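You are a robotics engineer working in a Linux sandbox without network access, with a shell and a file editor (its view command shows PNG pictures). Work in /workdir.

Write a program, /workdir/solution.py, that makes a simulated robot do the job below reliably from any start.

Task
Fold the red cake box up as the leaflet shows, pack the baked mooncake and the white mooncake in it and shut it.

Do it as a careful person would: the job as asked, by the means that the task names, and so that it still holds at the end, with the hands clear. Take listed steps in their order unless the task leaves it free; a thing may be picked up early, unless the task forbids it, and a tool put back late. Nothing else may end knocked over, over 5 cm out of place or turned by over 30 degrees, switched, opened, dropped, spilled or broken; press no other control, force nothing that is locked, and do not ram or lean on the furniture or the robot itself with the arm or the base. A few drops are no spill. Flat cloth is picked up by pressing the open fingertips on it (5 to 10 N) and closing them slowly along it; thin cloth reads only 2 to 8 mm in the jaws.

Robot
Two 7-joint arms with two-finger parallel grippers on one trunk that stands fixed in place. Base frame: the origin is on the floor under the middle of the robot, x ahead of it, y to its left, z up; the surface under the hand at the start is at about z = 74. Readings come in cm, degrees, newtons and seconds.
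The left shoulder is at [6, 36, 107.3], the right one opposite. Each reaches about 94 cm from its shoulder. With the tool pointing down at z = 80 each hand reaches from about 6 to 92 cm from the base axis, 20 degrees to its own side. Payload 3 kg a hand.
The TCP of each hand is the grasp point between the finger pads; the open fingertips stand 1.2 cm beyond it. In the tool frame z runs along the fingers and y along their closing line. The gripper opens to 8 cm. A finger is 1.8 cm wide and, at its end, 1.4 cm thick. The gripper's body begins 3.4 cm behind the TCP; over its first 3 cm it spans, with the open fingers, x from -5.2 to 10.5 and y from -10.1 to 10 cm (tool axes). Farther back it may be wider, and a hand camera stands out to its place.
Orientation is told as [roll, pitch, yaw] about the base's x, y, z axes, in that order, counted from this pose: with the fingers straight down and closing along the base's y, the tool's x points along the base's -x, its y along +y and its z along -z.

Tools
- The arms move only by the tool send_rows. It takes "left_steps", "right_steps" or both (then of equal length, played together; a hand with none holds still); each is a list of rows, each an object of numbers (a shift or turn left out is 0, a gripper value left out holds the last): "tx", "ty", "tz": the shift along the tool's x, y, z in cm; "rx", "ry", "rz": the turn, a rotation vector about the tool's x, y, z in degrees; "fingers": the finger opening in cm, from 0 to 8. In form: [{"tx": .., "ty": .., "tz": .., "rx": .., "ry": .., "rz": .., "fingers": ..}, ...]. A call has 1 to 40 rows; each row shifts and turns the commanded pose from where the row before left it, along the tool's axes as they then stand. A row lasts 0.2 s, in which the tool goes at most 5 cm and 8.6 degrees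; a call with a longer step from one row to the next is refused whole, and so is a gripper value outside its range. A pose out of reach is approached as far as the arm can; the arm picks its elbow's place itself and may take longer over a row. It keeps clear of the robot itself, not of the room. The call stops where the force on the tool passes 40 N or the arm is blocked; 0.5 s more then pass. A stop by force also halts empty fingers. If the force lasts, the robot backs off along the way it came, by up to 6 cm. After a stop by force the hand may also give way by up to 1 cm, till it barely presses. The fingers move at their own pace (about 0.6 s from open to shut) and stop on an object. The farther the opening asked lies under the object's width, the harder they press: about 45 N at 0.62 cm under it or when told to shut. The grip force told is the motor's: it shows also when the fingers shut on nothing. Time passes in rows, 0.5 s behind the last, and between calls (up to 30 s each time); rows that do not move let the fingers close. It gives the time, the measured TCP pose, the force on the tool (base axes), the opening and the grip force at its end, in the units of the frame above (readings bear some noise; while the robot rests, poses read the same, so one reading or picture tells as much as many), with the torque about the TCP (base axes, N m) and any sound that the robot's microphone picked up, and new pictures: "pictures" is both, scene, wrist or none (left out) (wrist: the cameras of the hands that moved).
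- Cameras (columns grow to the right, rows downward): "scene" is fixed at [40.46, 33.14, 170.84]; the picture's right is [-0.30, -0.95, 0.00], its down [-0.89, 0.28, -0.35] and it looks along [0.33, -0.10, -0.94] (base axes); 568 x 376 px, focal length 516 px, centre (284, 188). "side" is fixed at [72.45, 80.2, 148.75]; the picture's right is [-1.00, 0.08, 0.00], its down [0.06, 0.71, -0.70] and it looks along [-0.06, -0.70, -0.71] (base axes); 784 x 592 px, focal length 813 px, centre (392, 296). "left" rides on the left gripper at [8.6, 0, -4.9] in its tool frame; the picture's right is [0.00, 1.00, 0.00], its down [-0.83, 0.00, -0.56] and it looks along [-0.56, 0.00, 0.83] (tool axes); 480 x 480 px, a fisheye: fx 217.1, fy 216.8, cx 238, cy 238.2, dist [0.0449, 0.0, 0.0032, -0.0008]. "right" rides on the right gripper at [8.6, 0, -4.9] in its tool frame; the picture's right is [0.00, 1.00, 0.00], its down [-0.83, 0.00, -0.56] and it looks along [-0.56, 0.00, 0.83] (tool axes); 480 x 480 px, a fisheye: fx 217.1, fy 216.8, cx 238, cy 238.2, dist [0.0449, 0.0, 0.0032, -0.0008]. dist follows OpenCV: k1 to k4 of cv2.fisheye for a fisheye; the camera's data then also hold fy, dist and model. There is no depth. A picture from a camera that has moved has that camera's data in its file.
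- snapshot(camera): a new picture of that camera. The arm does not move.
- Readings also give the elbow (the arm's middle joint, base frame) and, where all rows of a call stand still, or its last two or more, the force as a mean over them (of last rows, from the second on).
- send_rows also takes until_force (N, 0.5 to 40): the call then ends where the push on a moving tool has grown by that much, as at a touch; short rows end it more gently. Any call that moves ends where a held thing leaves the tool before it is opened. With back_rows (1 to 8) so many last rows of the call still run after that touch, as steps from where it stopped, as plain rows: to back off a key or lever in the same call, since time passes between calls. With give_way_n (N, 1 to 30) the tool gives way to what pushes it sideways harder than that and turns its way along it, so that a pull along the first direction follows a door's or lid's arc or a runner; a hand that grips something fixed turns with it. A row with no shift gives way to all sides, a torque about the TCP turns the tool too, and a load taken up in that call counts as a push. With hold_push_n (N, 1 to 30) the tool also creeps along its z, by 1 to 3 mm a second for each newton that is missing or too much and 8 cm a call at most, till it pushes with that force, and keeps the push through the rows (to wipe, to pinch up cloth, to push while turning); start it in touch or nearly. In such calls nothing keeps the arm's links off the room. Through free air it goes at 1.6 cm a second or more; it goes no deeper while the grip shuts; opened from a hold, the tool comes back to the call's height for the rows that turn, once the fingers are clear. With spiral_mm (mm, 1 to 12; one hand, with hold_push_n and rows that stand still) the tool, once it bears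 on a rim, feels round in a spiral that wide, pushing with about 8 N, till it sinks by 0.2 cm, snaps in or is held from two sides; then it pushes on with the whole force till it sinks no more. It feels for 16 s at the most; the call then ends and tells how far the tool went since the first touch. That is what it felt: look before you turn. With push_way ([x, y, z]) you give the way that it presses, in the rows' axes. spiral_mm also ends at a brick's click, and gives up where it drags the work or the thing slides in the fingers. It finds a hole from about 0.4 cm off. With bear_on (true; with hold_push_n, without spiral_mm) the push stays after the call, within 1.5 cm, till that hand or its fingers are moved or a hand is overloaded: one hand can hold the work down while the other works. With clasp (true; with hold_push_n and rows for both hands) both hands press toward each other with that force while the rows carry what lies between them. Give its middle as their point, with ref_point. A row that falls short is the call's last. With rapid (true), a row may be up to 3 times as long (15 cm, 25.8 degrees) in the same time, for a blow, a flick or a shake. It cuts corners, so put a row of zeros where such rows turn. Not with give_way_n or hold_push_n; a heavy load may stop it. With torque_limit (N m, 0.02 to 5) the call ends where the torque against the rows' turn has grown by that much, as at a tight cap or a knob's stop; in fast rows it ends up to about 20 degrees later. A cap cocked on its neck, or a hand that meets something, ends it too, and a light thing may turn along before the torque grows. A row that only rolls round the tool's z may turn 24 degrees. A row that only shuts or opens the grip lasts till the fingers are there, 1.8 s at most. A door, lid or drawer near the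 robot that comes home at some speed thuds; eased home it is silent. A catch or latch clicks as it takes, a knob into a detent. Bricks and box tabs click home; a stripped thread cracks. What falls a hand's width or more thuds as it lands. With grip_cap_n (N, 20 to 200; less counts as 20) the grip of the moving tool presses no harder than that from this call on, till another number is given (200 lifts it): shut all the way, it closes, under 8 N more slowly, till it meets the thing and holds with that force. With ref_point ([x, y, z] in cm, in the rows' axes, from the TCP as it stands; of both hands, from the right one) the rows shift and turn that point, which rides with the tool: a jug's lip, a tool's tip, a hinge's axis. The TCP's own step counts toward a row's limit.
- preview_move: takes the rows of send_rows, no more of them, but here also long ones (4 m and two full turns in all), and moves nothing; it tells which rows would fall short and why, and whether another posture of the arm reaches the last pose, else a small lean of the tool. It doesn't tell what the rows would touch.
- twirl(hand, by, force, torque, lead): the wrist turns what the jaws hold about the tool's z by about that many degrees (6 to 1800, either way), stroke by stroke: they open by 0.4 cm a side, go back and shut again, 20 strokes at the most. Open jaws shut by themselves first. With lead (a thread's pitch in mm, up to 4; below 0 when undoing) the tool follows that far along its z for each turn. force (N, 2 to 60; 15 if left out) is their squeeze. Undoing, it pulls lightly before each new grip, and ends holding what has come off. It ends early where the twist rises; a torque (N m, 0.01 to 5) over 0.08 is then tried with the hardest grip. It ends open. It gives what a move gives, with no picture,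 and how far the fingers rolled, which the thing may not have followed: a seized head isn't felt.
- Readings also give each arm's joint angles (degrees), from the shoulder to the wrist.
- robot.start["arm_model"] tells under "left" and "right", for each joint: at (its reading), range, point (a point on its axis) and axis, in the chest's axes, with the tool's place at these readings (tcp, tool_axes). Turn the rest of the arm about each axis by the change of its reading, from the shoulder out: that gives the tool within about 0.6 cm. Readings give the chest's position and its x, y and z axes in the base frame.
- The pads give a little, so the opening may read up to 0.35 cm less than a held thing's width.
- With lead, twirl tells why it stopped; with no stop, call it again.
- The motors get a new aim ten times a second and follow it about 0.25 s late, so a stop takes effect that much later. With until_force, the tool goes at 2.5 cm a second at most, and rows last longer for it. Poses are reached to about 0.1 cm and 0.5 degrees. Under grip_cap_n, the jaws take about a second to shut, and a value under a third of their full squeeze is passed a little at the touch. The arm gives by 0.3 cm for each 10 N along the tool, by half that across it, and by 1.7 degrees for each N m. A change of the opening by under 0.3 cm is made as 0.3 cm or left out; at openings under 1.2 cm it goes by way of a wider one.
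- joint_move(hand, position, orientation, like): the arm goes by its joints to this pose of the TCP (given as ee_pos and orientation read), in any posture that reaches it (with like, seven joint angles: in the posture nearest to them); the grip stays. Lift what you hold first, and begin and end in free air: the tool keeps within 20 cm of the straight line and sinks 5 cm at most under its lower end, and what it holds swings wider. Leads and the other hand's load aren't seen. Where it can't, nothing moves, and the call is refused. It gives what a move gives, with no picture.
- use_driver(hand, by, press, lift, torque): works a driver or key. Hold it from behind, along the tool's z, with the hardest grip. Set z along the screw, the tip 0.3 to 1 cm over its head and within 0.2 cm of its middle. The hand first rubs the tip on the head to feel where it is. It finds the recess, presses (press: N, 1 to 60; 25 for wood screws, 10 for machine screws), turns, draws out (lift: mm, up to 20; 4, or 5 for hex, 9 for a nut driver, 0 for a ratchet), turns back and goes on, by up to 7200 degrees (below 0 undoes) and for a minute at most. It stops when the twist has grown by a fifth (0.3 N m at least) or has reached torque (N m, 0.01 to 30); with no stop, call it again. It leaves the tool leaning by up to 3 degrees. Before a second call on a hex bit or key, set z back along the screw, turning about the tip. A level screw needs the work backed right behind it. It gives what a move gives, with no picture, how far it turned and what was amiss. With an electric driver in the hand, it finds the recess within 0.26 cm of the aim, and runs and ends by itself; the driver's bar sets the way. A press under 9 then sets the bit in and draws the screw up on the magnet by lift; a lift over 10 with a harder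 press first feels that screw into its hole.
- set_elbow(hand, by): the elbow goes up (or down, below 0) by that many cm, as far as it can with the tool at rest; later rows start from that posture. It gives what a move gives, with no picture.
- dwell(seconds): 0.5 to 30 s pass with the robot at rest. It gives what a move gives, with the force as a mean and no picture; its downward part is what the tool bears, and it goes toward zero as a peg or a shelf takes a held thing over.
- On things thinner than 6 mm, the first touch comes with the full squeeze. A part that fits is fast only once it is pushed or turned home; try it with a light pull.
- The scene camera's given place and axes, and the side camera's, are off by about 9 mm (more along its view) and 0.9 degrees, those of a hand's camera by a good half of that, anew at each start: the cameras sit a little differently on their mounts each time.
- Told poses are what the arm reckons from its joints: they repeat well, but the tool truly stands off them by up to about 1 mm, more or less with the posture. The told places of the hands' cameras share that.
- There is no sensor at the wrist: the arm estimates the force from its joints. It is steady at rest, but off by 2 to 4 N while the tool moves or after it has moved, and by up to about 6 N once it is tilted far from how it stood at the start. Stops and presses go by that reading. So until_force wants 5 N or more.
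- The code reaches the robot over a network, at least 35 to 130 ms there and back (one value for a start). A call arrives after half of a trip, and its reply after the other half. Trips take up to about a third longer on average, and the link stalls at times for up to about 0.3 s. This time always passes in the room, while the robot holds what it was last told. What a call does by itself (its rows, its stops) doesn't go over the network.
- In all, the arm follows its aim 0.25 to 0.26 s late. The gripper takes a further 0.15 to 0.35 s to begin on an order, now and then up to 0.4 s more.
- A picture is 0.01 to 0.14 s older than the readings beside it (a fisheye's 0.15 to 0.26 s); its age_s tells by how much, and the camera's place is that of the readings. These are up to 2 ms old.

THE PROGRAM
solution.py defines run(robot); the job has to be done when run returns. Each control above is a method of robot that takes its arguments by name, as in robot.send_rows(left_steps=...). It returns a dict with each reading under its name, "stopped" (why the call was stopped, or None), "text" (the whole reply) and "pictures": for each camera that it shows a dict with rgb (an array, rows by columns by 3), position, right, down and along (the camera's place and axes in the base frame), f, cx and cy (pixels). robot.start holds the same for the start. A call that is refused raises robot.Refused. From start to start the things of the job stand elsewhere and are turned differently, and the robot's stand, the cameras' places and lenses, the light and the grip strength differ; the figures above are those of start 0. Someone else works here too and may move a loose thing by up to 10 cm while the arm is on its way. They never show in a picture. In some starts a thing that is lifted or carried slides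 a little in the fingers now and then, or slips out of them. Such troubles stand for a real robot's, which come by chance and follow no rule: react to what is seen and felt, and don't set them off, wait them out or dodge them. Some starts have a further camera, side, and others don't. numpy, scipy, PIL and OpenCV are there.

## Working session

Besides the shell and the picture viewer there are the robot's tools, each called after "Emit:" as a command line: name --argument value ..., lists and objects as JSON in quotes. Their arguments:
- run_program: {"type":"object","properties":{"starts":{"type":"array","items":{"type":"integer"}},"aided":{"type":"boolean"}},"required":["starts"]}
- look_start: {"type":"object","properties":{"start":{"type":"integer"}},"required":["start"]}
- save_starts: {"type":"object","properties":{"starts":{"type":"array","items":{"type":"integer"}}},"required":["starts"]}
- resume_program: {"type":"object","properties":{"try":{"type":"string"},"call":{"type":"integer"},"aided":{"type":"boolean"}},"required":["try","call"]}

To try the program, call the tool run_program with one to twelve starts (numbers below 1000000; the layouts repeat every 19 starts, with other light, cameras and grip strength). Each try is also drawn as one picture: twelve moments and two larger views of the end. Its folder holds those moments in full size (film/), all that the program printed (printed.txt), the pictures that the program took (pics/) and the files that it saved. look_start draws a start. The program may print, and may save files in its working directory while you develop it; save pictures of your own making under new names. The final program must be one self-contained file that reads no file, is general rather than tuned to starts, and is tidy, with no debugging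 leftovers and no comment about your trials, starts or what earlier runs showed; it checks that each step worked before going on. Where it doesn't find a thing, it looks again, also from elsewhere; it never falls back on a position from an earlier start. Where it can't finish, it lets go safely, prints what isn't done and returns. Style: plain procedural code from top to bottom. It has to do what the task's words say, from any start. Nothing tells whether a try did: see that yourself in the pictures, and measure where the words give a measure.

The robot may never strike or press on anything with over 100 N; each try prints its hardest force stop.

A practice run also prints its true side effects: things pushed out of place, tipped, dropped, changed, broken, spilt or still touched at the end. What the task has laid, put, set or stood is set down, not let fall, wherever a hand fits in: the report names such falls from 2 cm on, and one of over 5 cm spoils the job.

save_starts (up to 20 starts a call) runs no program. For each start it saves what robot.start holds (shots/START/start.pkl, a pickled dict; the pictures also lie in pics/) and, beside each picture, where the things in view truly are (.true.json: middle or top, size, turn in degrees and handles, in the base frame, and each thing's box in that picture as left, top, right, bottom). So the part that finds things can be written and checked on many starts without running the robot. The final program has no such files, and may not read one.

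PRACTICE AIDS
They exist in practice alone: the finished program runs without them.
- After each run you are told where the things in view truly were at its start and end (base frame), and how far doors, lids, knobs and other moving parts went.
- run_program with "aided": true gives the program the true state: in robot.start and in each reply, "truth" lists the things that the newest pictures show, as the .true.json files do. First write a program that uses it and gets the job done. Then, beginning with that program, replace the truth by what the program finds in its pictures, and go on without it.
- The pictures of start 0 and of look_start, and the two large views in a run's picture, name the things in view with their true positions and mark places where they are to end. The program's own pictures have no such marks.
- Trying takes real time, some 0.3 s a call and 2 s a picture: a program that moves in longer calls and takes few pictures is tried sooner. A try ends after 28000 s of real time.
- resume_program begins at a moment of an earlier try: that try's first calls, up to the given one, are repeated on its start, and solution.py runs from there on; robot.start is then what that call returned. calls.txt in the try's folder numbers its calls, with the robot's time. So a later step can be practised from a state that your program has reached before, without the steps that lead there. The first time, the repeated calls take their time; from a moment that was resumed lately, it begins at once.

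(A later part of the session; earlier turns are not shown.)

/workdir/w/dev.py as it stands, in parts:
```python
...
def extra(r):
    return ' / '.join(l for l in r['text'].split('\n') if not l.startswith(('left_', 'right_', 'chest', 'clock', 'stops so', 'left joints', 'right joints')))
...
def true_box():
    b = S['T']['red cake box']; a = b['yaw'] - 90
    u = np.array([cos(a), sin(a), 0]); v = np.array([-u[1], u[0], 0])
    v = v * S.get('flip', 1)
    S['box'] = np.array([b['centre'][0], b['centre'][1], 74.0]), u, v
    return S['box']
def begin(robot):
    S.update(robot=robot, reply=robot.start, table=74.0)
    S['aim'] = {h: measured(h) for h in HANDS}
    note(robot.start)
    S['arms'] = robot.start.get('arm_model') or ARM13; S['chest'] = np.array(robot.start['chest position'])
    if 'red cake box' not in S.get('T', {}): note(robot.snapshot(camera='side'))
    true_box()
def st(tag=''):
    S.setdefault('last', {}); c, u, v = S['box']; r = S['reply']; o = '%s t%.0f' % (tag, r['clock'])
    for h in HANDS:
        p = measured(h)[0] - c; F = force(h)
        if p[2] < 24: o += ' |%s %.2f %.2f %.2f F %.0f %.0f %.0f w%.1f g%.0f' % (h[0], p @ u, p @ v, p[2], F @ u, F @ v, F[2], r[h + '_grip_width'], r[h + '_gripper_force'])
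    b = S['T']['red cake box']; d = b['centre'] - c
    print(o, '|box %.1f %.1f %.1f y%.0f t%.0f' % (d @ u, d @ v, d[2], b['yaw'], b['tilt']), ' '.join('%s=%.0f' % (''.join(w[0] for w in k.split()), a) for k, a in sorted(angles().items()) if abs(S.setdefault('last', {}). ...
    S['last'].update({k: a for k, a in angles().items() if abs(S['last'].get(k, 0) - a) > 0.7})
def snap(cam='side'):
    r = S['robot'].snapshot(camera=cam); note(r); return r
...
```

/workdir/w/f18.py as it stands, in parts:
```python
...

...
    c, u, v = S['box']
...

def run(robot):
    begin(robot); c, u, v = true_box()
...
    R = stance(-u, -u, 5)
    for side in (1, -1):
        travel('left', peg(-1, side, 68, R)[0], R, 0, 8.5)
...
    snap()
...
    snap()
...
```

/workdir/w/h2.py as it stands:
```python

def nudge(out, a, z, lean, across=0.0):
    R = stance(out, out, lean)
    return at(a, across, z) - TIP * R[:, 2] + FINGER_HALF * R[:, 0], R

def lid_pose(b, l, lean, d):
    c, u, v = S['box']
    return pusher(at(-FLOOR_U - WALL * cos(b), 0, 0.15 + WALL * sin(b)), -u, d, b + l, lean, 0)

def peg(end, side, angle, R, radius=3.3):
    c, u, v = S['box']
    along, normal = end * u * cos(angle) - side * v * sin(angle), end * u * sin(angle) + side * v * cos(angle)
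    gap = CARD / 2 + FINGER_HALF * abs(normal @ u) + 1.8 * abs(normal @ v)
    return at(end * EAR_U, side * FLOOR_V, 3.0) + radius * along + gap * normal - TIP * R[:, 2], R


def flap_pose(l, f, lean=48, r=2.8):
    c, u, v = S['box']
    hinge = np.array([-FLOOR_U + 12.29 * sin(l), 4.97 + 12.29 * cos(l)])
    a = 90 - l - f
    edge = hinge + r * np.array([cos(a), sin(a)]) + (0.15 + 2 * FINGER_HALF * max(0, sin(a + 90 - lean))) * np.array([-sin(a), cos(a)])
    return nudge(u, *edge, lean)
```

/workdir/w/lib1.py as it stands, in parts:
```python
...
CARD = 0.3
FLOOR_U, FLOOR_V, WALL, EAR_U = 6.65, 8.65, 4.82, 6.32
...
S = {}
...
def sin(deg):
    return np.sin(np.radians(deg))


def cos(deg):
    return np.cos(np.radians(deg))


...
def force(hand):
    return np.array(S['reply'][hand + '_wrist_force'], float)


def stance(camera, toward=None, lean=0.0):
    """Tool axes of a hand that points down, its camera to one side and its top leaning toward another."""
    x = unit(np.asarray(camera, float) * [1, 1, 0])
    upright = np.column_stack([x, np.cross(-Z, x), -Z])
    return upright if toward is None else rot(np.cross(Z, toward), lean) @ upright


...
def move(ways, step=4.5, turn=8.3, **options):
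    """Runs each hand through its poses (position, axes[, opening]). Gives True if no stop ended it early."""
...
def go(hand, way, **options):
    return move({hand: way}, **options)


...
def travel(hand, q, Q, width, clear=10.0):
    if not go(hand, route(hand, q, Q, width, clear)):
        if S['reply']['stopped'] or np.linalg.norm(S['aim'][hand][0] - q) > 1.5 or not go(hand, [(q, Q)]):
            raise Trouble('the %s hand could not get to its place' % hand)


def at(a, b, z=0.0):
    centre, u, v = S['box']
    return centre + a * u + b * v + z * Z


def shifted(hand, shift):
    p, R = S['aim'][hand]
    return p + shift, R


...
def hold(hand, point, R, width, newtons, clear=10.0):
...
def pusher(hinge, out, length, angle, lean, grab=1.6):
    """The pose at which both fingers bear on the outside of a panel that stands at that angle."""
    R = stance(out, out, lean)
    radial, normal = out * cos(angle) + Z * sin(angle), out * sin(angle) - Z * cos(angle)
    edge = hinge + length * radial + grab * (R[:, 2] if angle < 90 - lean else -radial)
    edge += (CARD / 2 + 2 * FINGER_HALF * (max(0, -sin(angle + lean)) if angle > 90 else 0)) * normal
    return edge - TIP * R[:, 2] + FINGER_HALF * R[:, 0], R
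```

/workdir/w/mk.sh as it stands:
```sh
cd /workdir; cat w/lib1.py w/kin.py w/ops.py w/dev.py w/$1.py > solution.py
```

```bash
cd /workdir
python - <<'E'
s=open('w/f16.py').read()
head=s[:s.index('def run')]
open('w/h2.py','w').write(head)
open('w/f18.py','w').write(head+'''
def lift_pose(b, l, lean=48, f=50):
    c, u, v = S['box']
    hinge = at(-FLOOR_U - WALL * cos(b) - 12.29 * cos(b + l), 0, 0.15 + WALL * sin(b) + 12.29 * sin(b + l))
    return pusher(hinge, -u, 2.0, b + l + f, lean, 0)

def run(robot):
    begin(robot); c, u, v = true_box()
    hold('right', at(6.3, 0, 4.8), stance(u, u, 45), 8, 20, 10); st('hold wall')
    R = stance(-u, -u, 5)
    for side in (1, -1):
        travel('left', peg(-1, side, 68, R)[0], R, 0, 8.5)
        go('left', [peg(-1, side, a, R) for a in np.r_[np.linspace(68, 180, 12), 180, 180]]); st('max')
        go('left', [peg(-1, side, a, R) for a in np.linspace(170, 75, 8)] + [(peg(-1, side, 75, R)[0] + 4 * Z, R)]); st('rest')
    p, R = lift_pose(-2, 0)
    travel('left', p - 3.5 * u, R, 6); go('left', [(p, R)], step=1); st('under')
    for b0, b1 in [(0, 30), (30, 60), (60, 90)]:
        go('left', [lift_pose(b, min(b, 12)) for b in np.linspace(b0, b1, 9)[1:]], step=1.5); st('lift %d' % b1)
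    snap()
    go('left', [lift_pose(b, 10) for b in np.linspace(90, 25, 14)[1:]], step=2); st('back')
    go('left', [shifted('left', -8 * u)])
    go('right', [shifted('right', 2 * Z), shifted('right', 8 * Z + 2 * u)]); st('free')
    snap()
    cake = np.array(S['T']['white mooncake']['centre'])
    R = stance([-1, 0, 0])
    p = cake + (1.2 - 0.1) * Z
    travel('right', p + 4 * Z, R, 7.5, 12); go('right', [(p, R)], step=1.5)
    for w in [5.8, 5.5, 6.0, 5.4, 6.0, 5.3, 6.0, 5.2]:
        go('right', [(p, R, w)] * 5); r = S['reply']
        print(w, r['right_grip_width'], r['right_gripper_force'], force('right'), S['T']['white mooncake']['centre'], extra(r))
        if r['right_gripper_force'] > 4: break
    go('right', [(p + 4 * Z, R)], step=1); r = S['reply'] = robot.dwell(seconds=1); snap('right')
    print(r['right_grip_width'], r['right_gripper_force'], force('right'), S['T']['white mooncake'], extra(r))
''')
E
sh w/mk.sh f18
```

```text
(no output)
```

Emit:
resume_program --try "034_start13" --call 181 --aided true

```text
start 13: the program ran to its end; ended at 401 s after 31 calls; force stops 0; side effects: white cake is still touched; picture: runs/036_start13/film.png
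truly, at the start (base frame, cm): red cake box middle [49.4, -31.2, 74.1], turned 94.0 degrees; baked mooncake middle [90.2, -31.5, 76.1], turned 7.0 degrees; red cake box inside top [49.2, -31.2, 74.3], turned 94.0 degrees; white mooncake middle [81.4, -29.5, 76.1], turned 7.0 degrees; red cake box back wall middle [40.3, -31.8, 74.1], turned to -0.0 degrees (shut 90.0, open 0.0); red cake box lid middle [31.8, -32.4, 74.1], turned to -0.0 degrees (shut 90.0, open 0.0); red cake box left lid wing middle [32.2, -42.4, 74.1], turned to 0.0 degrees (shut 90.0, open 0.0); red cake box left back ear middle [41.2, -42.8, 74.1], turned to 0.0 degrees (shut 90.0, open 0.0); red cake box lid flap middle [23.7, -33.0, 74.1], turned to 0.0 degrees (shut 90.0, open 0.0); red cake box right lid wing middle [30.8, -22.5, 74.1], turned to 0.0 degrees (shut 90.0, open 0.0); red cake box left side middle [50.2, -42.2, 74.1], turned to 0.0 degrees (shut 90.0, open 0.0); red cake box right back ear middle [39.6, -20.8, 74.1], turned to 0.0 degrees (shut 90.0, open 0.0); red cake box right side middle [48.6, -20.1, 74.1], turned to 0.0 degrees (shut 90.0, open 0.0); red cake box front wall middle [58.4, -30.5, 74.1], turned to -0.0 degrees (shut 90.0, open 0.0); red cake box left front ear middle [59.4, -41.5, 74.1], turned to -0.0 degrees (shut 90.0, open 0.0); red cake box wall top middle [61.2, -30.3, 74.1], turned to -0.0 degrees (shut 90.0, open 0.0)
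truly, at the end (base frame, cm): red cake box middle [49.1, -18.8, 74.1], turned 0.0 degrees; baked mooncake middle [90.2, -31.5, 76.1], turned 7.0 degrees; red cake box inside top [49.1, -18.6, 74.3], turned 0.0 degrees; white mooncake middle [81.3, -29.7, 80.0], turned 8.0 degrees; cake board middle [85.8, -30.5, 74.4], turned 77.0 degrees; red cake box lid flap middle [49.1, 1.8, 86.4], turned to 47.3 degrees (shut 90.0, open 0.0); red cake box lid middle [49.1, -3.3, 80.7], turned to 0.4 degrees (shut 90.0, open 0.0); red cake box left lid wing middle [41.2, -4.2, 82.3], turned to 98.3 degrees (shut 90.0, open 0.0); red cake box right lid wing middle [57.3, -4.2, 82.3], turned to 91.3 degrees (shut 90.0, open 0.0); red cake box back wall middle [49.1, -10.2, 75.6], turned to 36.6 degrees (shut 90.0, open 0.0); red cake box right side middle [57.7, -18.8, 76.6], turned to 89.7 degrees (shut 90.0, open 0.0); red cake box left back ear middle [43.1, -12.5, 76.6], turned to 90.3 degrees (shut 90.0, open 0.0); red cake box right back ear middle [55.0, -12.4, 76.6], turned to 89.6 degrees (shut 90.0, open 0.0); red cake box wall top middle [49.1, -25.1, 79.0], turned to 81.1 degrees (shut 90.0, open 0.0); red cake box front wall middle [49.1, -25.5, 76.6], turned to 89.5 degrees (shut 90.0, open 0.0); red cake box inner wall middle [49.1, -24.7, 76.7], turned to 97.9 degrees (shut 90.0, open 0.0)
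truly, parts that move: red cake box back wall turns from 90 (shut) to 0 (open) degrees: -0 at the start, -1.1 to 90.5 on the way, 36.6 at the end; red cake box lid turns from 90 (shut) to 0 (open) degrees: -0 at the start, -0.2 to 13.3 on the way, 0.4 at the end; red cake box left lid wing turns from 90 (shut) to 0 (open) degrees: 0 at the start, 0 to 98.3 on the way, 98.3 at the end; red cake box left back ear turns from 90 (shut) to 0 (open) degrees: 0 at the start, 0 to 172 on the way, 90.3 at the end; red cake box lid flap turns from 90 (shut) to 0 (open) degrees: 0 at the start, 0 to 50.7 on the way, 47.3 at the end; red cake box right lid wing turns from 90 (shut) to 0 (open) degrees: 0 at the start, 0 to 91.3 on the way, 91.3 at the end; red cake box left side turns from 90 (shut) to 0 (open) degrees: 0 at the start, 0 to 90.6 on the way, 88.8 at the end; red cake box right back ear turns from 90 (shut) to 0 (open) degrees: 0 at the start, 0 to 171.9 on the way, 89.6 at the end
hold wall t341 |l -36.03 2.84 14.19 F 0 -1 -2 w5.0 g0 |r 6.58 0.12 6.65 F -2 -6 22 w8.0 g0 |box 0.0 0.0 0.2 y0 t0 bw=-1 fw=90 iw=98 lbe=76 ls=91 lf=47 rbe=80 rfe=90 rlw=91 rs=90 wt=81 
max t347 |l -3.27 6.71 4.19 F 1 -1 -1 w0.0 g32 |r 6.59 0.15 6.65 F -1 -5 20 w8.0 g0 |box 0.0 0.0 0.2 y0 t0 llw=98 rbe=172 
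rest t350 |l -8.72 5.82 8.14 F 0 -1 -1 w0.0 g32 |r 6.59 0.16 6.65 F -1 -5 20 w8.0 g0 |box 0.0 0.0 0.2 y0 t0 rbe=90 
max t355 |l -3.22 -6.59 4.21 F -3 3 -0 w0.0 g32 |r 6.60 0.17 6.65 F -1 -5 21 w8.0 g0 |box 0.0 0.0 0.2 y0 t0 lbe=172 ls=89 
rest t358 |l -8.79 -5.85 8.09 F 0 0 -2 w0.0 g31 |r 6.64 0.16 6.64 F -0 -4 20 w8.0 g0 |box 0.0 0.0 0.2 y0 t0 lbe=90 
under t361 |l -26.74 -0.04 1.08 F -0 -0 -0 w6.1 g0 |r 6.65 0.16 6.64 F -1 -2 21 w8.0 g0 |box 0.0 0.0 0.2 y0 t0  
lift 30 t364 |l -21.54 -0.08 12.91 F -2 1 -2 w6.1 g0 |r 6.79 0.20 6.64 F 2 -3 21 w8.0 g0 |box 0.0 0.1 0.5 y0 t3 fw=90 l=13 lf=48 
lift 60 t366 |l -13.48 -0.06 17.88 F -2 -1 -0 w6.1 g1 |r 6.67 0.23 6.63 F -0 -2 21 w8.0 g0 |box 0.0 0.1 0.2 y0 t0 fw=90 lf=51 
lift 90 t368 |l -4.20 -0.04 18.68 F -1 0 -1 w6.1 g0 |r 6.65 0.24 6.63 F -1 -2 19 w8.0 g0 |box 0.0 0.1 0.2 y0 t0 bw=90 l=12 lf=49 
back t372 |l -22.94 -0.02 11.30 F -1 0 -2 w6.1 g0 |r 6.64 0.25 6.63 F 0 -2 20 w8.0 g0 |box 0.0 0.1 0.2 y0 t0 l=1 lf=47 
free t374 |l -30.89 0.03 11.27 F 1 -1 -2 w6.1 g0 |r 8.58 0.09 13.88 F -1 -1 -1 w8.0 g0 |box 0.1 0.1 0.1 y0 t0 bw=37 
5.8 5.8 0.0 [-2.1  0.5  1.1] [81.4, -29.5, 76.1] 
5.5 5.51 0.1 [-1.9  0.3  1.1] [81.4, -29.7, 76.1] 
6.0 6.0 0.0 [-2.   0.5  1.1] [81.4, -29.7, 76.1] 
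5.4 5.39 0.1 [-2.   0.6  0.9] [81.4, -29.7, 76.1] 
6.0 6.0 0.0 [-2.   0.5  1. ] [81.4, -29.7, 76.1] 
5.3 5.31 0.6 [-1.9  0.6  1.2] [81.4, -29.7, 76.1] 
6.0 6.03 0.0 [-2.   0.4  1. ] [81.4, -29.7, 76.1] 
  ! right stopped in row 2 (right hand): the held thing left the tool; the commanded pose is now the measured one [ 0.12 -0.02  0.02] [-0.3 -0.1 -0.1] stopped in row 2 (right hand): the held thing left the tool; the commanded pose is now the measured one
5.2 5.13 5.0 [-2.   0.6  1.4] [81.4, -29.7, 76.1] stopped in row 2 (right hand): the held thing left the tool; the commanded pose is now the measured one
5.13 5.6 [-0.8  0.4 -0.5] {'name': 'white mooncake', 'centre': [81.3, -29.7, 80.0], 'size': [5.4, 5.4, 2.6], 'yaw': 8.0, 'tilt': 0, 'foot_top_z': [78.7, 81.3]}
```

```bash
cd /workdir
python - <<'E'
s=open('w/f18.py').read()
head=s[:s.index('def run')]
open('w/h2.py','w').write(head)
open('w/f19.py','w').write(head+'''
def cake(name):
    r = S['reply']; t = S['T'][name]
    print('   ', name, t['centre'], t['tilt'], r['right_grip_width'], r['right_gripper_force'], extra(r))

def run(robot):
    begin(robot); c, u, v = true_box(); snap()
    R = stance([-1, 0, 0])
    p = at(-0.17, -3.5, 0.3 + 1.3 + 1.2)
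    go('right', [shifted('right', 4 * Z), (p + 8 * Z, R), (p + 0.5 * Z, R)], step=2.5); go('right', [(p, R)], step=0.3); st('set'); snap(); cake('white mooncake')
    go('right', [(p, R, 6.1)] * 4); go('right', [(p + 8 * Z, R)], step=2); snap(); cake('white mooncake')
    m = np.array(S['T']['baked mooncake']['centre'])
    R = stance([-1, 0, 0], [-1, 0, 0], 20)
    p = m + 0.1 * Z - 0.75 * R[:, 2]
    travel('right', p - 4 * R[:, 2], R, 7.5, 12); go('right', [(p, R)], step=1.5)
    for w in [5.8, 5.25]:
        go('right', [(p, R, w)] * 6); cake('baked mooncake')
    go('right', [(p + 4 * Z, R)], step=1); snap('right'); cake('baked mooncake')
    R = stance([-1, 0, 0], [-1, 0, 0], 8)
    p = at(-0.17, 3.5, 0.3 + 1.3 + 0.55) - 0.75 * R[:, 2]
    go('right', [shifted('right', 4 * Z), (p + 8 * Z, R), (p + 0.5 * Z, R)], step=2.5); go('right', [(p - 0.2 * Z, R)], step=0.3); st('set'); snap(); cake('baked mooncake')
    go('right', [(p, R, 6.1)] * 4); go('right', [(p + 8 * Z, R)], step=2); snap(); cake('baked mooncake')
    c, u, v = true_box()
    hold('right', at(6.8 + 0.6 * cos(30), 0, 4.97 - 0.6 * sin(30) - CARD), stance(u, u, 30), 8, 15, 10); st('hold corner')
    p, R = lift_pose(30, 0)
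    travel('left', p, R, 6)
    go('left', [lift_pose(b, 8) for b in np.linspace(30, 75, 9)[1:]], step=1.5); st('75')
    for k in [(80, 10, 48, 10), (88, 12, 48, 7), (90, 20, 48, 6), (90, 30, 45, 5.5)]:
        go('left', [lid_pose(*k)], step=1); st(str(k))
        if np.linalg.norm(force('left')) > 20: return
    go('right', [nudge(u, 6.3, 5.1, 35), nudge(u, 6.85, 4.9, 42), nudge(u, 6.85, 4.3, 45)], step=0.4, turn=4); st('stop')
    for k in [(90, 50, 40, 5.5), (90, 65, 35, 5.5)]:
        go('left', [lid_pose(*k)], step=0.6); st(str(k))
    snap()
    go('right', [nudge(u, 10, 4.3, 45), nudge(u, 10, 11.3, 48), flap_pose(64, 35)], step=1.5); st('over flap')
    for f in (60, 80, 95, 108):
        go('right', [flap_pose(64, f)], step=0.4); st('R %d' % f)
    snap()
    for k, r in [((90, 71, 35, 5.5), (5.2, 6.8)), ((90, 75, 35, 5.5), (5.3, 6.6)), ((90, 78, 35, 5.5), (5.4, 6.6))]:
        move({'left': [lid_pose(*k)], 'right': [nudge(u, *r, 48)]}, step=0.3); st(str(k))
    go('right', [nudge(u, 8, 6.8, 48), nudge(u, 8, 4.3, 48), nudge(u, 7.0, 4.3, 48)], step=0.7); st('stop')
    for k in [(90, 85, 35, 5.5), (90, 90, 35, 5.5), (90, 95, 35, 5.5)]:
        go('left', [lid_pose(*k)], step=0.3); st(str(k))
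        if np.linalg.norm(force('left')) > 20: break
    for k in [0.5, 1, 5]:
        go('left', [shifted('left', k * (Z - u))], step=0.5); st('up')
    go('right', [shifted('right', 3 * u + 8 * Z)]); st('R off')
    for i in range(3):
        S['reply'] = robot.dwell(seconds=10); snap(); st('dwell')
''')
E
sh w/mk.sh f19; tail -1 runs/036_start13/calls.txt
```

```text
212 400.7 s snapshot
```

Emit:
resume_program --try "036_start13" --call 212 --aided true

```text
start 13: the program ran to its end; ended at 443 s after 28 calls; force stops 0; side effects: cake box roll is still touched; cake box lid is still touched; cake box flap is still touched; picture: runs/037_start13/film.png
truly, at the start (base frame, cm): red cake box middle [49.4, -31.2, 74.1], turned 94.0 degrees; baked mooncake middle [90.2, -31.5, 76.1], turned 7.0 degrees; red cake box inside top [49.2, -31.2, 74.3], turned 94.0 degrees; white mooncake middle [81.4, -29.5, 76.1], turned 7.0 degrees; red cake box back wall middle [40.3, -31.8, 74.1], turned to -0.0 degrees (shut 90.0, open 0.0); red cake box lid middle [31.8, -32.4, 74.1], turned to -0.0 degrees (shut 90.0, open 0.0); red cake box left lid wing middle [32.2, -42.4, 74.1], turned to 0.0 degrees (shut 90.0, open 0.0); red cake box left back ear middle [41.2, -42.8, 74.1], turned to 0.0 degrees (shut 90.0, open 0.0); red cake box lid flap middle [23.7, -33.0, 74.1], turned to 0.0 degrees (shut 90.0, open 0.0); red cake box right lid wing middle [30.8, -22.5, 74.1], turned to 0.0 degrees (shut 90.0, open 0.0); red cake box left side middle [50.2, -42.2, 74.1], turned to 0.0 degrees (shut 90.0, open 0.0); red cake box right back ear middle [39.6, -20.8, 74.1], turned to 0.0 degrees (shut 90.0, open 0.0); red cake box right side middle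 [48.6, -20.1, 74.1], turned to 0.0 degrees (shut 90.0, open 0.0); red cake box front wall middle [58.4, -30.5, 74.1], turned to -0.0 degrees (shut 90.0, open 0.0); red cake box left front ear middle [59.4, -41.5, 74.1], turned to -0.0 degrees (shut 90.0, open 0.0); red cake box wall top middle [61.2, -30.3, 74.1], turned to -0.0 degrees (shut 90.0, open 0.0)
truly, at the end (base frame, cm): red cake box middle [49.1, -18.8, 74.2], turned 0.0 degrees; baked mooncake middle [90.1, -31.8, 76.1], turned 11.0 degrees; red cake box inside top [49.1, -18.6, 74.3], turned 0.0 degrees; white mooncake middle [45.7, -18.8, 75.6], turned 10.0 degrees; red cake box wall top middle [49.1, -25.1, 79.0], turned to 81.1 degrees (shut 90.0, open 0.0); red cake box lid flap middle [49.1, -16.1, 84.3], turned to 48.7 degrees (shut 90.0, open 0.0); red cake box front wall middle [49.1, -25.5, 76.6], turned to 89.5 degrees (shut 90.0, open 0.0); red cake box inner wall middle [49.1, -24.7, 76.7], turned to 97.9 degrees (shut 90.0, open 0.0); red cake box lid middle [49.1, -10.7, 78.9], turned to 128.0 degrees (shut 90.0, open 0.0); red cake box left lid wing middle [41.6, -12.3, 78.2], turned to 113.4 degrees (shut 90.0, open 0.0); red cake box right lid wing middle [56.7, -12.3, 78.2], turned to 110.2 degrees (shut 90.0, open 0.0); red cake box left back ear middle [41.9, -14.7, 76.6], turned to 145.9 degrees (shut 90.0, open 0.0); red cake box right back ear middle [56.4, -14.9, 76.5], turned to 152.8 degrees (shut 90.0, open 0.0); red cake box right side middle [57.7, -18.8, 76.6], turned to 91.6 degrees (shut 90.0, open 0.0); red cake box left side middle [40.4, -18.8, 76.6], turned to 88.8 degrees (shut 90.0, open 0.0); red cake box back wall middle [49.1, -9.7, 74.0], turned to -4.4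 degrees (shut 90.0, open 0.0)
truly, parts that move: red cake box back wall turns from 90 (shut) to 0 (open) degrees: -0 at the start, -9.4 to 90.5 on the way, -4.4 at the end; red cake box lid turns from 90 (shut) to 0 (open) degrees: -0 at the start, -0.2 to 128 on the way, 128 at the end; red cake box left lid wing turns from 90 (shut) to 0 (open) degrees: 0 at the start, 0 to 113.4 on the way, 113.4 at the end; red cake box left back ear turns from 90 (shut) to 0 (open) degrees: 0 at the start, 0 to 172 on the way, 145.9 at the end; red cake box lid flap turns from 90 (shut) to 0 (open) degrees: 0 at the start, 0 to 50.7 on the way, 48.7 at the end; red cake box right lid wing turns from 90 (shut) to 0 (open) degrees: 0 at the start, 0 to 110.2 on the way, 110.2 at the end; red cake box left side turns from 90 (shut) to 0 (open) degrees: 0 at the start, 0 to 90.6 on the way, 88.8 at the end; red cake box right back ear turns from 90 (shut) to 0 (open) degrees: 0 at the start, 0 to 171.9 on the way, 152.8 at the end
set t406 |l -30.99 -0.11 11.28 F 0 -2 -3 w6.1 g0 |r -0.28 -3.39 2.92 F 1 -0 -0 w5.1 g5 |box 0.0 0.0 0.1 y0 t0 bw=37 fw=90 iw=98 lbe=90 llw=98 ls=89 lf=47 rbe=90 rlw=91 rs=90 wt=81 
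    white mooncake [45.6, -18.6, 75.8] 1 5.13 5.1 
    white mooncake [45.6, -18.6, 75.6] 0 6.15 0.1 
    baked mooncake [90.2, -31.5, 76.1] 0 5.83 0.0 
    baked mooncake [90.2, -31.7, 76.1] 0 5.28 1.9 
    baked mooncake [90.1, -31.8, 76.1] 0 5.25 0.1 
set t426 |l -30.99 -0.11 11.28 F 0 -0 -1 w6.1 g0 |r -0.11 3.48 2.81 F 0 -0 1 w5.2 g0 |box 0.0 0.0 0.1 y0 t0  
    baked mooncake [90.1, -31.8, 76.1] 0 5.25 0.1 
    baked mooncake [90.1, -31.8, 76.1] 0 6.15 0.1 
hold corner t434 |l -31.00 -0.14 11.30 F -1 0 -1 w6.1 g0 |r 7.22 0.09 6.12 F -1 -4 14 w8.0 g0 |box 0.0 0.0 0.2 y0 t0  
75 t438 |l -9.66 0.02 18.80 F -0 -0 -0 w6.1 g0 |r 7.26 0.11 6.09 F -1 -4 14 w8.0 g0 |box 0.0 0.0 0.2 y0 t0 bw=77 l=6 lf=49 
(80, 10, 48, 10) t440 |l -9.15 0.02 15.12 F 1 1 2 w6.0 g0 |r 7.26 0.11 6.09 F -1 -3 13 w8.0 g0 |box 0.0 0.0 0.1 y0 t0 bw=18 l=84 
(88, 12, 48, 7) t441 |l -7.22 0.06 12.26 F -0 0 3 w6.1 g0 |r 7.27 0.14 6.07 F -1 -2 12 w8.0 g0 |box 0.0 0.0 0.2 y0 t0 bw=-9 lbe=133 llw=108 l=121 rbe=137 rlw=108 rs=92 
(90, 20, 48, 6) t442 |l -6.08 0.06 11.64 F 2 0 16 w6.1 g0 |r 7.27 0.14 6.07 F -1 -2 12 w8.0 g0 |box 0.0 0.0 0.2 y0 t0 bw=-9 lbe=140 llw=113 l=128 rbe=149 rlw=109 
(90, 30, 45, 5.5) t443 |l -5.09 0.09 11.45 F 8 1 28 w6.1 g0 |r 7.27 0.14 6.07 F -1 -2 12 w8.0 g0 |box 0.0 0.0 0.2 y0 t0 bw=-4 lbe=146 rbe=153 rlw=110
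```

```bash
cd /workdir; head -19 runs/037_start13/printed.txt | cut -c1-200
```

```text
set t406 |l -30.99 -0.11 11.28 F 0 -2 -3 w6.1 g0 |r -0.28 -3.39 2.92 F 1 -0 -0 w5.1 g5 |box 0.0 0.0 0.1 y0 t0 bw=37 fw=90 iw=98 lbe=90 llw=98 ls=89 lf=47 rbe=90 rlw=91 rs=90 wt=81 
    white mooncake [45.6, -18.6, 75.8] 1 5.13 5.1 
    white mooncake [45.6, -18.6, 75.6] 0 6.15 0.1 
    baked mooncake [90.2, -31.5, 76.1] 0 5.83 0.0 
    baked mooncake [90.2, -31.7, 76.1] 0 5.28 1.9 
    baked mooncake [90.1, -31.8, 76.1] 0 5.25 0.1 
set t426 |l -30.99 -0.11 11.28 F 0 -0 -1 w6.1 g0 |r -0.11 3.48 2.81 F 0 -0 1 w5.2 g0 |box 0.0 0.0 0.1 y0 t0  
    baked mooncake [90.1, -31.8, 76.1] 0 5.25 0.1 
    baked mooncake [90.1, -31.8, 76.1] 0 6.15 0.1 
hold corner t434 |l -31.00 -0.14 11.30 F -1 0 -1 w6.1 g0 |r 7.22 0.09 6.12 F -1 -4 14 w8.0 g0 |box 0.0 0.0 0.2 y0 t0  
75 t438 |l -9.66 0.02 18.80 F -0 -0 -0 w6.1 g0 |r 7.26 0.11 6.09 F -1 -4 14 w8.0 g0 |box 0.0 0.0 0.2 y0 t0 bw=77 l=6 lf=49 
(80, 10, 48, 10) t440 |l -9.15 0.02 15.12 F 1 1 2 w6.0 g0 |r 7.26 0.11 6.09 F -1 -3 13 w8.0 g0 |box 0.0 0.0 0.1 y0 t0 bw=18 l=84 
(88, 12, 48, 7) t441 |l -7.22 0.06 12.26 F -0 0 3 w6.1 g0 |r 7.27 0.14 6.07 F -1 -2 12 w8.0 g0 |box 0.0 0.0 0.2 y0 t0 bw=-9 lbe=133 llw=108 l=121 rbe=137 rlw=108 rs=92 
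(90, 20, 48, 6) t442 |l -6.08 0.06 11.64 F 2 0 16 w6.1 g0 |r 7.27 0.14 6.07 F -1 -2 12 w8.0 g0 |box 0.0 0.0 0.2 y0 t0 bw=-9 lbe=140 llw=113 l=128 rbe=149 rlw=109 
(90, 30, 45, 5.5) t443 |l -5.09 0.09 11.45 F 8 1 28 w6.1 g0 |r 7.27 0.14 6.07 F -1 -2 12 w8.0 g0 |box 0.0 0.0 0.2 y0 t0 bw=-4 lbe=146 rbe=153 rlw=110 
```

```bash
cd /workdir
sed -n '213,221p' runs/037_start13/calls.txt | tr '\n' ';'; python - <<'E'
s=open('w/f19.py').read()
a=s.index("    R = stance([-1, 0, 0])\n"); b=s.index("    m = np.array(")
s=s[:a]+s[b:]
s=s.replace("[5.8, 5.25]","[5.8, 5.15]")
a=s.index("    p, R = lift_pose(30, 0)"); b=s.index("        go('left', [lid_pose(*k)], step=1)")
s=s[:a]+'''    def shove(b, l):
        a, z = -FLOOR_U - WALL * cos(b) - 10.6 * cos(b + l) - 0.15 * sin(b + l), 0.15 + WALL * sin(b) + 10.6 * sin(b + l) - 0.15 * cos(b + l)
        return nudge(-u, a + 0.52, z - 6.3, 48)
    p, R = shove(24, 0)
    travel('left', p - 5 * u, R, 6); go('left', [(p, R)], step=1.5)
    for b0, b1 in [(24, 50), (50, 78)]:
        go('left', [shove(b, 6) for b in np.linspace(b0, b1, 7)[1:]], step=1.2); st('shove %d' % b1)
    for k in [(88, 10, 48, 4.8), (90, 20, 48, 5.2), (90, 30, 45, 5.5)]:
'''+s[b:]
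open('w/f20.py','w').write(s)
E
sh w/mk.sh f20
```

```text
213 400.8 s snapshot;214 405.4 s send_rows;215 406.3 s send_rows;216 406.4 s snapshot;217 408.2 s send_rows;218 409.5 s send_rows;219 409.6 s snapshot;220 412.9 s send_rows;221 414.1 s send_rows;
```

Emit:
resume_program --try "037_start13" --call 219 --aided true

```text
start 13: the program ran to its end; ended at 504 s after 50 calls; force stops 0; side effects: cake box lid is still touched; picture: runs/038_start13/film.png
truly, at the start (base frame, cm): red cake box middle [49.4, -31.2, 74.1], turned 94.0 degrees; baked mooncake middle [90.2, -31.5, 76.1], turned 7.0 degrees; red cake box inside top [49.2, -31.2, 74.3], turned 94.0 degrees; white mooncake middle [81.4, -29.5, 76.1], turned 7.0 degrees; red cake box back wall middle [40.3, -31.8, 74.1], turned to -0.0 degrees (shut 90.0, open 0.0); red cake box lid middle [31.8, -32.4, 74.1], turned to -0.0 degrees (shut 90.0, open 0.0); red cake box left lid wing middle [32.2, -42.4, 74.1], turned to 0.0 degrees (shut 90.0, open 0.0); red cake box left back ear middle [41.2, -42.8, 74.1], turned to 0.0 degrees (shut 90.0, open 0.0); red cake box lid flap middle [23.7, -33.0, 74.1], turned to 0.0 degrees (shut 90.0, open 0.0); red cake box right lid wing middle [30.8, -22.5, 74.1], turned to 0.0 degrees (shut 90.0, open 0.0); red cake box left side middle [50.2, -42.2, 74.1], turned to 0.0 degrees (shut 90.0, open 0.0); red cake box right back ear middle [39.6, -20.8, 74.1], turned to 0.0 degrees (shut 90.0, open 0.0); red cake box right side middle [48.6, -20.1, 74.1], turned to 0.0 degrees (shut 90.0, open 0.0); red cake box front wall middle [58.4, -30.5, 74.1], turned to -0.0 degrees (shut 90.0, open 0.0); red cake box left front ear middle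 [59.4, -41.5, 74.1], turned to -0.0 degrees (shut 90.0, open 0.0); red cake box wall top middle [61.2, -30.3, 74.1], turned to -0.0 degrees (shut 90.0, open 0.0)
truly, at the end (base frame, cm): red cake box middle [49.1, -18.0, 74.1], turned 0.0 degrees; baked mooncake middle [52.5, -18.0, 75.6], turned 8.0 degrees; white mooncake middle [45.6, -17.9, 75.6], turned 8.0 degrees; red cake box lid middle [49.1, -10.7, 84.0], turned to 52.1 degrees (shut 90.0, open 0.0); red cake box lid flap middle [49.1, -14.4, 90.9], turned to 37.8 degrees (shut 90.0, open 0.0); red cake box left lid wing middle [41.2, -12.4, 83.7], turned to 97.9 degrees (shut 90.0, open 0.0); red cake box right lid wing middle [57.3, -12.6, 83.7], turned to 91.1 degrees (shut 90.0, open 0.0); red cake box wall top middle [49.0, -24.3, 79.0], turned to 81.1 degrees (shut 90.0, open 0.0); red cake box back wall middle [49.1, -10.0, 76.2], turned to 57.2 degrees (shut 90.0, open 0.0); red cake box front wall middle [49.0, -24.6, 76.6], turned to 89.5 degrees (shut 90.0, open 0.0); red cake box inner wall middle [49.0, -23.9, 76.7], turned to 97.9 degrees (shut 90.0, open 0.0); red cake box left back ear middle [43.1, -11.5, 76.6], turned to 88.2 degrees (shut 90.0, open 0.0); red cake box right back ear middle [55.1, -11.7, 76.6], turned to 89.3 degrees (shut 90.0, open 0.0); red cake box left side middle [40.4, -17.9, 76.6], turned to 88.8 degrees (shut 90.0, open 0.0); red cake box right side middle [57.7, -18.0, 76.6], turned to 89.7 degrees (shut 90.0, open 0.0); cake box leaflet middle [56.8, -61.5, 87.3], turned -162.0 degrees
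truly, parts that move: red cake box back wall turns from 90 (shut) to 0 (open) degrees: -0 at the start, -0 to 90.6 on the way, 57.2 at the end; red cake box lid turns from 90 (shut) to 0 (open) degrees: -0 at the start, -0 to 84.9 on the way, 52.1 at the end; red cake box left lid wing turns from 90 (shut) to 0 (open) degrees: 0 at the start, 0 to 98.3 on the way, 97.9 at the end; red cake box left back ear turns from 90 (shut) to 0 (open) degrees: 0 at the start, 0 to 90.3 on the way, 88.2 at the end; red cake box lid flap turns from 90 (shut) to 0 (open) degrees: 0 at the start, 0 to 90.5 on the way, 37.8 at the end; red cake box right lid wing turns from 90 (shut) to 0 (open) degrees: 0 at the start, 0 to 91.3 on the way, 91.1 at the end; red cake box left side turns from 90 (shut) to 0 (open) degrees: 0 at the start, 0 to 88.8 on the way, 88.8 at the end; red cake box right back ear turns from 90 (shut) to 0 (open) degrees: 0 at the start, 0 to 90.1 on the way, 89.3 at the end
, 65, 35, 5.5) t450 |l -3.35 0.05 8.42 F -2 0 1 w6.0 g0 |r 8.39 -0.01 4.60 F 2 0 -0 w8.0 g0 |box 0.2 -0.0 0.1 y0 t0 l=60 
over flap t452 |l -3.33 0.05 8.39 F 1 0 2 w6.0 g0 |r 8.86 -0.02 11.18 F -0 -1 -0 w8.0 g0 |box 0.2 -0.0 0.1 y0 t0 fw=90 
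R 60 t454 |l -3.30 0.03 8.29 F 1 0 -1 w6.1 g0 |r 8.49 -0.01 9.26 F 0 0 1 w8.0 g0 |box 0.2 -0.1 0.1 y0 t0 l=63 lf=63 
R 80 t455 |l -3.31 0.04 8.33 F 0 0 -1 w6.1 g0 |r 7.68 -0.03 8.39 F 0 -0 0 w8.0 g0 |box -0.0 -0.1 0.1 y0 t0 bw=88 l=67 lf=73 
R 95 t456 |l -3.38 0.04 8.36 F -1 -0 0 w6.1 g1 |r 7.12 0.03 8.00 F 2 -2 0 w8.0 g0 |box -0.1 0.0 0.1 y0 t0 bw=86 l=70 lf=82 
R 108 t457 |l -3.40 0.03 8.38 F -2 -0 1 w6.0 g0 |r 6.55 0.02 7.83 F 2 0 -1 w8.0 g0 |box -0.1 0.0 0.1 y0 t0 bw=85 lbe=89 l=71 lf=90 
(90, 71, 35, 5.5) t458 |l -3.16 0.02 8.05 F -2 -1 1 w6.1 g0 |r 6.74 -0.01 7.14 F 2 -1 4 w8.0 g0 |box -0.3 0.0 0.1 y0 t0 bw=85 l=76 lf=85 
(90, 75, 35, 5.5) t459 |l -3.14 0.02 8.03 F -5 -2 6 w6.1 g0 |r 6.86 0.01 6.96 F 1 -2 4 w8.0 g0 |box -0.3 0.0 0.1 y0 t0 lf=84 
(90, 78, 35, 5.5) t460 |l -3.05 0.01 8.02 F -6 -2 9 w6.1 g0 |r 6.93 0.04 6.94 F 1 -1 2 w8.0 g0 |box -0.3 0.0 0.1 y0 t0 bw=87 l=74 lf=85 
stop t463 |l -2.92 0.03 7.57 F 1 -1 0 w6.1 g0 |r 8.46 -0.05 4.47 F 0 -1 -1 w8.0 g0 |box -0.3 0.0 0.1 y0 t0 l=81 lf=48 
(90, 85, 35, 5.5) t464 |l -2.84 0.04 7.50 F -2 -4 8 w6.1 g0 |r 8.60 -0.03 4.45 F 3 -1 -3 w8.0 g0 |box -0.3 0.0 0.1 y0 t0 lf=47 
(90, 90, 35, 5.5) t464 |l -2.77 0.04 7.44 F -4 -4 14 w6.1 g0 |r 8.74 -0.05 4.39 F 5 -0 -5 w8.0 g0 |box -0.3 0.0 0.1 y0 t0 bw=88 lf=45 
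(90, 95, 35, 5.5) t466 |l -2.78 0.04 7.31 F -8 -6 19 w6.1 g0 |r 8.89 -0.03 4.37 F 9 0 -6 w8.0 g0 |box -0.3 0.0 0.1 y0 t0 bw=87 l=83 lf=39 
up t466 |l -3.06 0.05 7.39 F -0 -3 9 w6.1 g0 |r 8.66 -0.03 4.44 F 4 1 -4 w8.0 g0 |box -0.3 0.0 0.3 y0 t2 bw=87 l=85 lf=40 
up t468 |l -4.05 -0.03 7.88 F -0 -0 -1 w6.1 g0 |r 8.48 -0.04 4.49 F -0 -0 -2 w8.0 g0 |box -0.9 0.0 0.1 y-1 t0 bw=86 l=76 lf=38 
up t471 |l -8.98 0.07 12.85 F -0 -0 -1 w6.1 g0 |r 8.49 -0.03 4.48 F -0 0 -2 w8.0 g0 |box -0.8 0.0 0.1 y0 t0 bw=57 lbe=88 l=52 
R off t472 |l -8.96 0.06 12.81 F -0 0 -1 w6.1 g0 |r 11.49 -0.05 12.43 F -1 -0 -2 w8.0 g0 |box -0.8 0.0 0.1 y0 t0  
dwell t483 |l -8.97 0.06 12.83 F -0 0 -1 w6.1 g0 |r 11.47 -0.04 12.46 F -0 -0 -2 w8.0 g0 |box -0.8 0.0 0.1 y0 t0  
dwell t493 |l -8.97 0.06 12.82 F -0 0 -2 w6.1 g0 |r 11.47 -0.04 12.46 F -0 -1 -2 w8.0 g0 |box -0.8 0.0 0.1 y0 t0  
dwell t504 |l -8.97 0.06 12.83 F -0 0 -2 w6.1 g0 |r 11.47 -0.04 12.46 F -0 -0 -2 w8.0 g0 |box -0.8 0.0 0.1 y0 t0
```

```bash
cd /workdir; head -14 runs/038_start13/printed.txt | cut -c1-200
```

```text
    baked mooncake [90.2, -31.5, 76.1] 0 5.83 0.0 
    baked mooncake [90.2, -31.7, 76.1] 0 5.22 2.4 
    baked mooncake [90.2, -31.7, 80.1] 0 5.22 3.1 
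set t426 |l -30.98 -0.09 11.27 F 0 -1 -1 w6.1 g0 |r -0.17 3.38 2.79 F -1 -1 0 w5.2 g3 |box 0.0 0.0 0.1 y0 t0 bw=37 fw=90 iw=98 lbe=90 llw=98 ls=89 lf=47 rbe=90 rlw=91 rs=90 wt=81 
    baked mooncake [52.6, -18.7, 76.0] 10 5.22 3.0 
    baked mooncake [52.5, -18.7, 75.6] 0 6.12 0.0 
hold corner t434 |l -30.99 -0.12 11.29 F 1 -1 -2 w6.1 g0 |r 7.22 -0.01 6.09 F -1 -4 15 w8.0 g0 |box 0.0 0.0 0.2 y0 t0  
shove 50 t440 |l -16.82 0.00 6.49 F 1 -0 -1 w6.1 g0 |r 7.25 0.01 6.07 F 1 -3 15 w8.0 g0 |box 0.0 0.0 0.1 y0 t0 bw=53 l=2 
shove 78 t443 |l -9.93 -0.01 9.38 F 0 -1 -2 w6.1 g0 |r 7.25 0.01 6.07 F 1 -3 15 w8.0 g0 |box 0.0 0.0 0.2 y0 t0 bw=79 l=4 
(88, 10, 48, 4.8) t444 |l -7.85 0.08 10.03 F -1 -0 -2 w6.1 g0 |r 7.25 0.01 6.07 F 1 -3 14 w8.0 g0 |box 0.0 0.0 0.2 y0 t0 bw=90 l=6 
(90, 20, 48, 5.2) t445 |l -6.69 0.01 10.17 F -3 1 -0 w6.1 g0 |r 7.26 0.01 6.07 F 1 -3 14 w8.0 g0 |box 0.0 0.0 0.2 y0 t0 l=18 
(90, 30, 45, 5.5) t445 |l -5.66 0.05 10.15 F -2 -1 -2 w6.1 g1 |r 7.27 0.02 6.09 F 0 -3 16 w8.0 g0 |box 0.0 0.0 0.2 y0 t1 l=28 
stop t447 |l -5.62 0.00 10.13 F -2 -0 -1 w6.1 g0 |r 8.59 0.15 5.21 F 1 -2 17 w8.0 g0 |box 0.4 -0.0 0.2 y0 t0 l=25 
(90, 50, 40, 5.5) t449 |l -4.13 0.04 9.19 F -3 -1 -1 w6.1 g0 |r 8.40 -0.01 4.60 F 2 0 0 w8.0 g0 |box 0.3 -0.0 0.1 y0 t0 fw=90 l=46 
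```

```bash
cd /workdir
grep -n -A6 ' 449\.' runs/038_start13/calls.txt | tr '\n' ';'; cat w/h2.py > w/f21.py; cat >> w/f21.py <<'E'

def run(robot):
    begin(robot); c, u, v = true_box()
    S['box'] = c - 0.2 * u, u, v
    go('left', [lid_pose(90, 69, 35, 5.5)], step=0.4); st('69')
    go('right', [nudge(u, 10, 4.3, 45), nudge(u, 10.5, 9.5, 62)], step=1.5); st('over flap')
    for k in [(8.6, 9.4), (7.8, 8.7), (7.2, 8.1), (6.6, 7.7), (6.0, 7.5), (5.4, 7.4), (4.9, 7.4), (4.5, 7.4)]:
        go('right', [nudge(u, *k, 62)], step=0.3); st(str(k))
    snap()
    for k, r in [((90, 73, 35, 5.5), (4.6, 7.3)), ((90, 77, 35, 5.5), (4.9, 7.1)), ((90, 80, 35, 5.5), (5.3, 7.0))]:
        move({'left': [lid_pose(*k)], 'right': [nudge(u, *r, 62)]}, step=0.3); st(str(k))
    go('right', [nudge(u, 8, 7.2, 55), nudge(u, 8, 4.3, 45), nudge(u, 7.0, 4.3, 45)], step=0.7); st('stop')
    for k in [(90, 85, 35, 5.5), (90, 90, 35, 5.5), (90, 95, 35, 5.5)]:
        go('left', [lid_pose(*k)], step=0.3); st(str(k))
        if np.linalg.norm(force('left')) > 20: break
    for k in [0.5, 1, 5]:
        go('left', [shifted('left', k * (Z - u))], step=0.5); st('up')
    go('right', [shifted('right', 3 * u + 8 * Z)]); st('R off')
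    for i in range(3):
        S['reply'] = robot.dwell(seconds=10); snap(); st('dwell')
E
sh w/mk.sh f21
```

```text
245:245 449.5 s send_rows;246:246 449.6 s snapshot;247-247 452.1 s send_rows;248-248 453.9 s send_rows;249-249 455.2 s send_rows;250-250 456.2 s send_rows;251-251 457.1 s send_rows;252-252 457.2 s snapshot;
```

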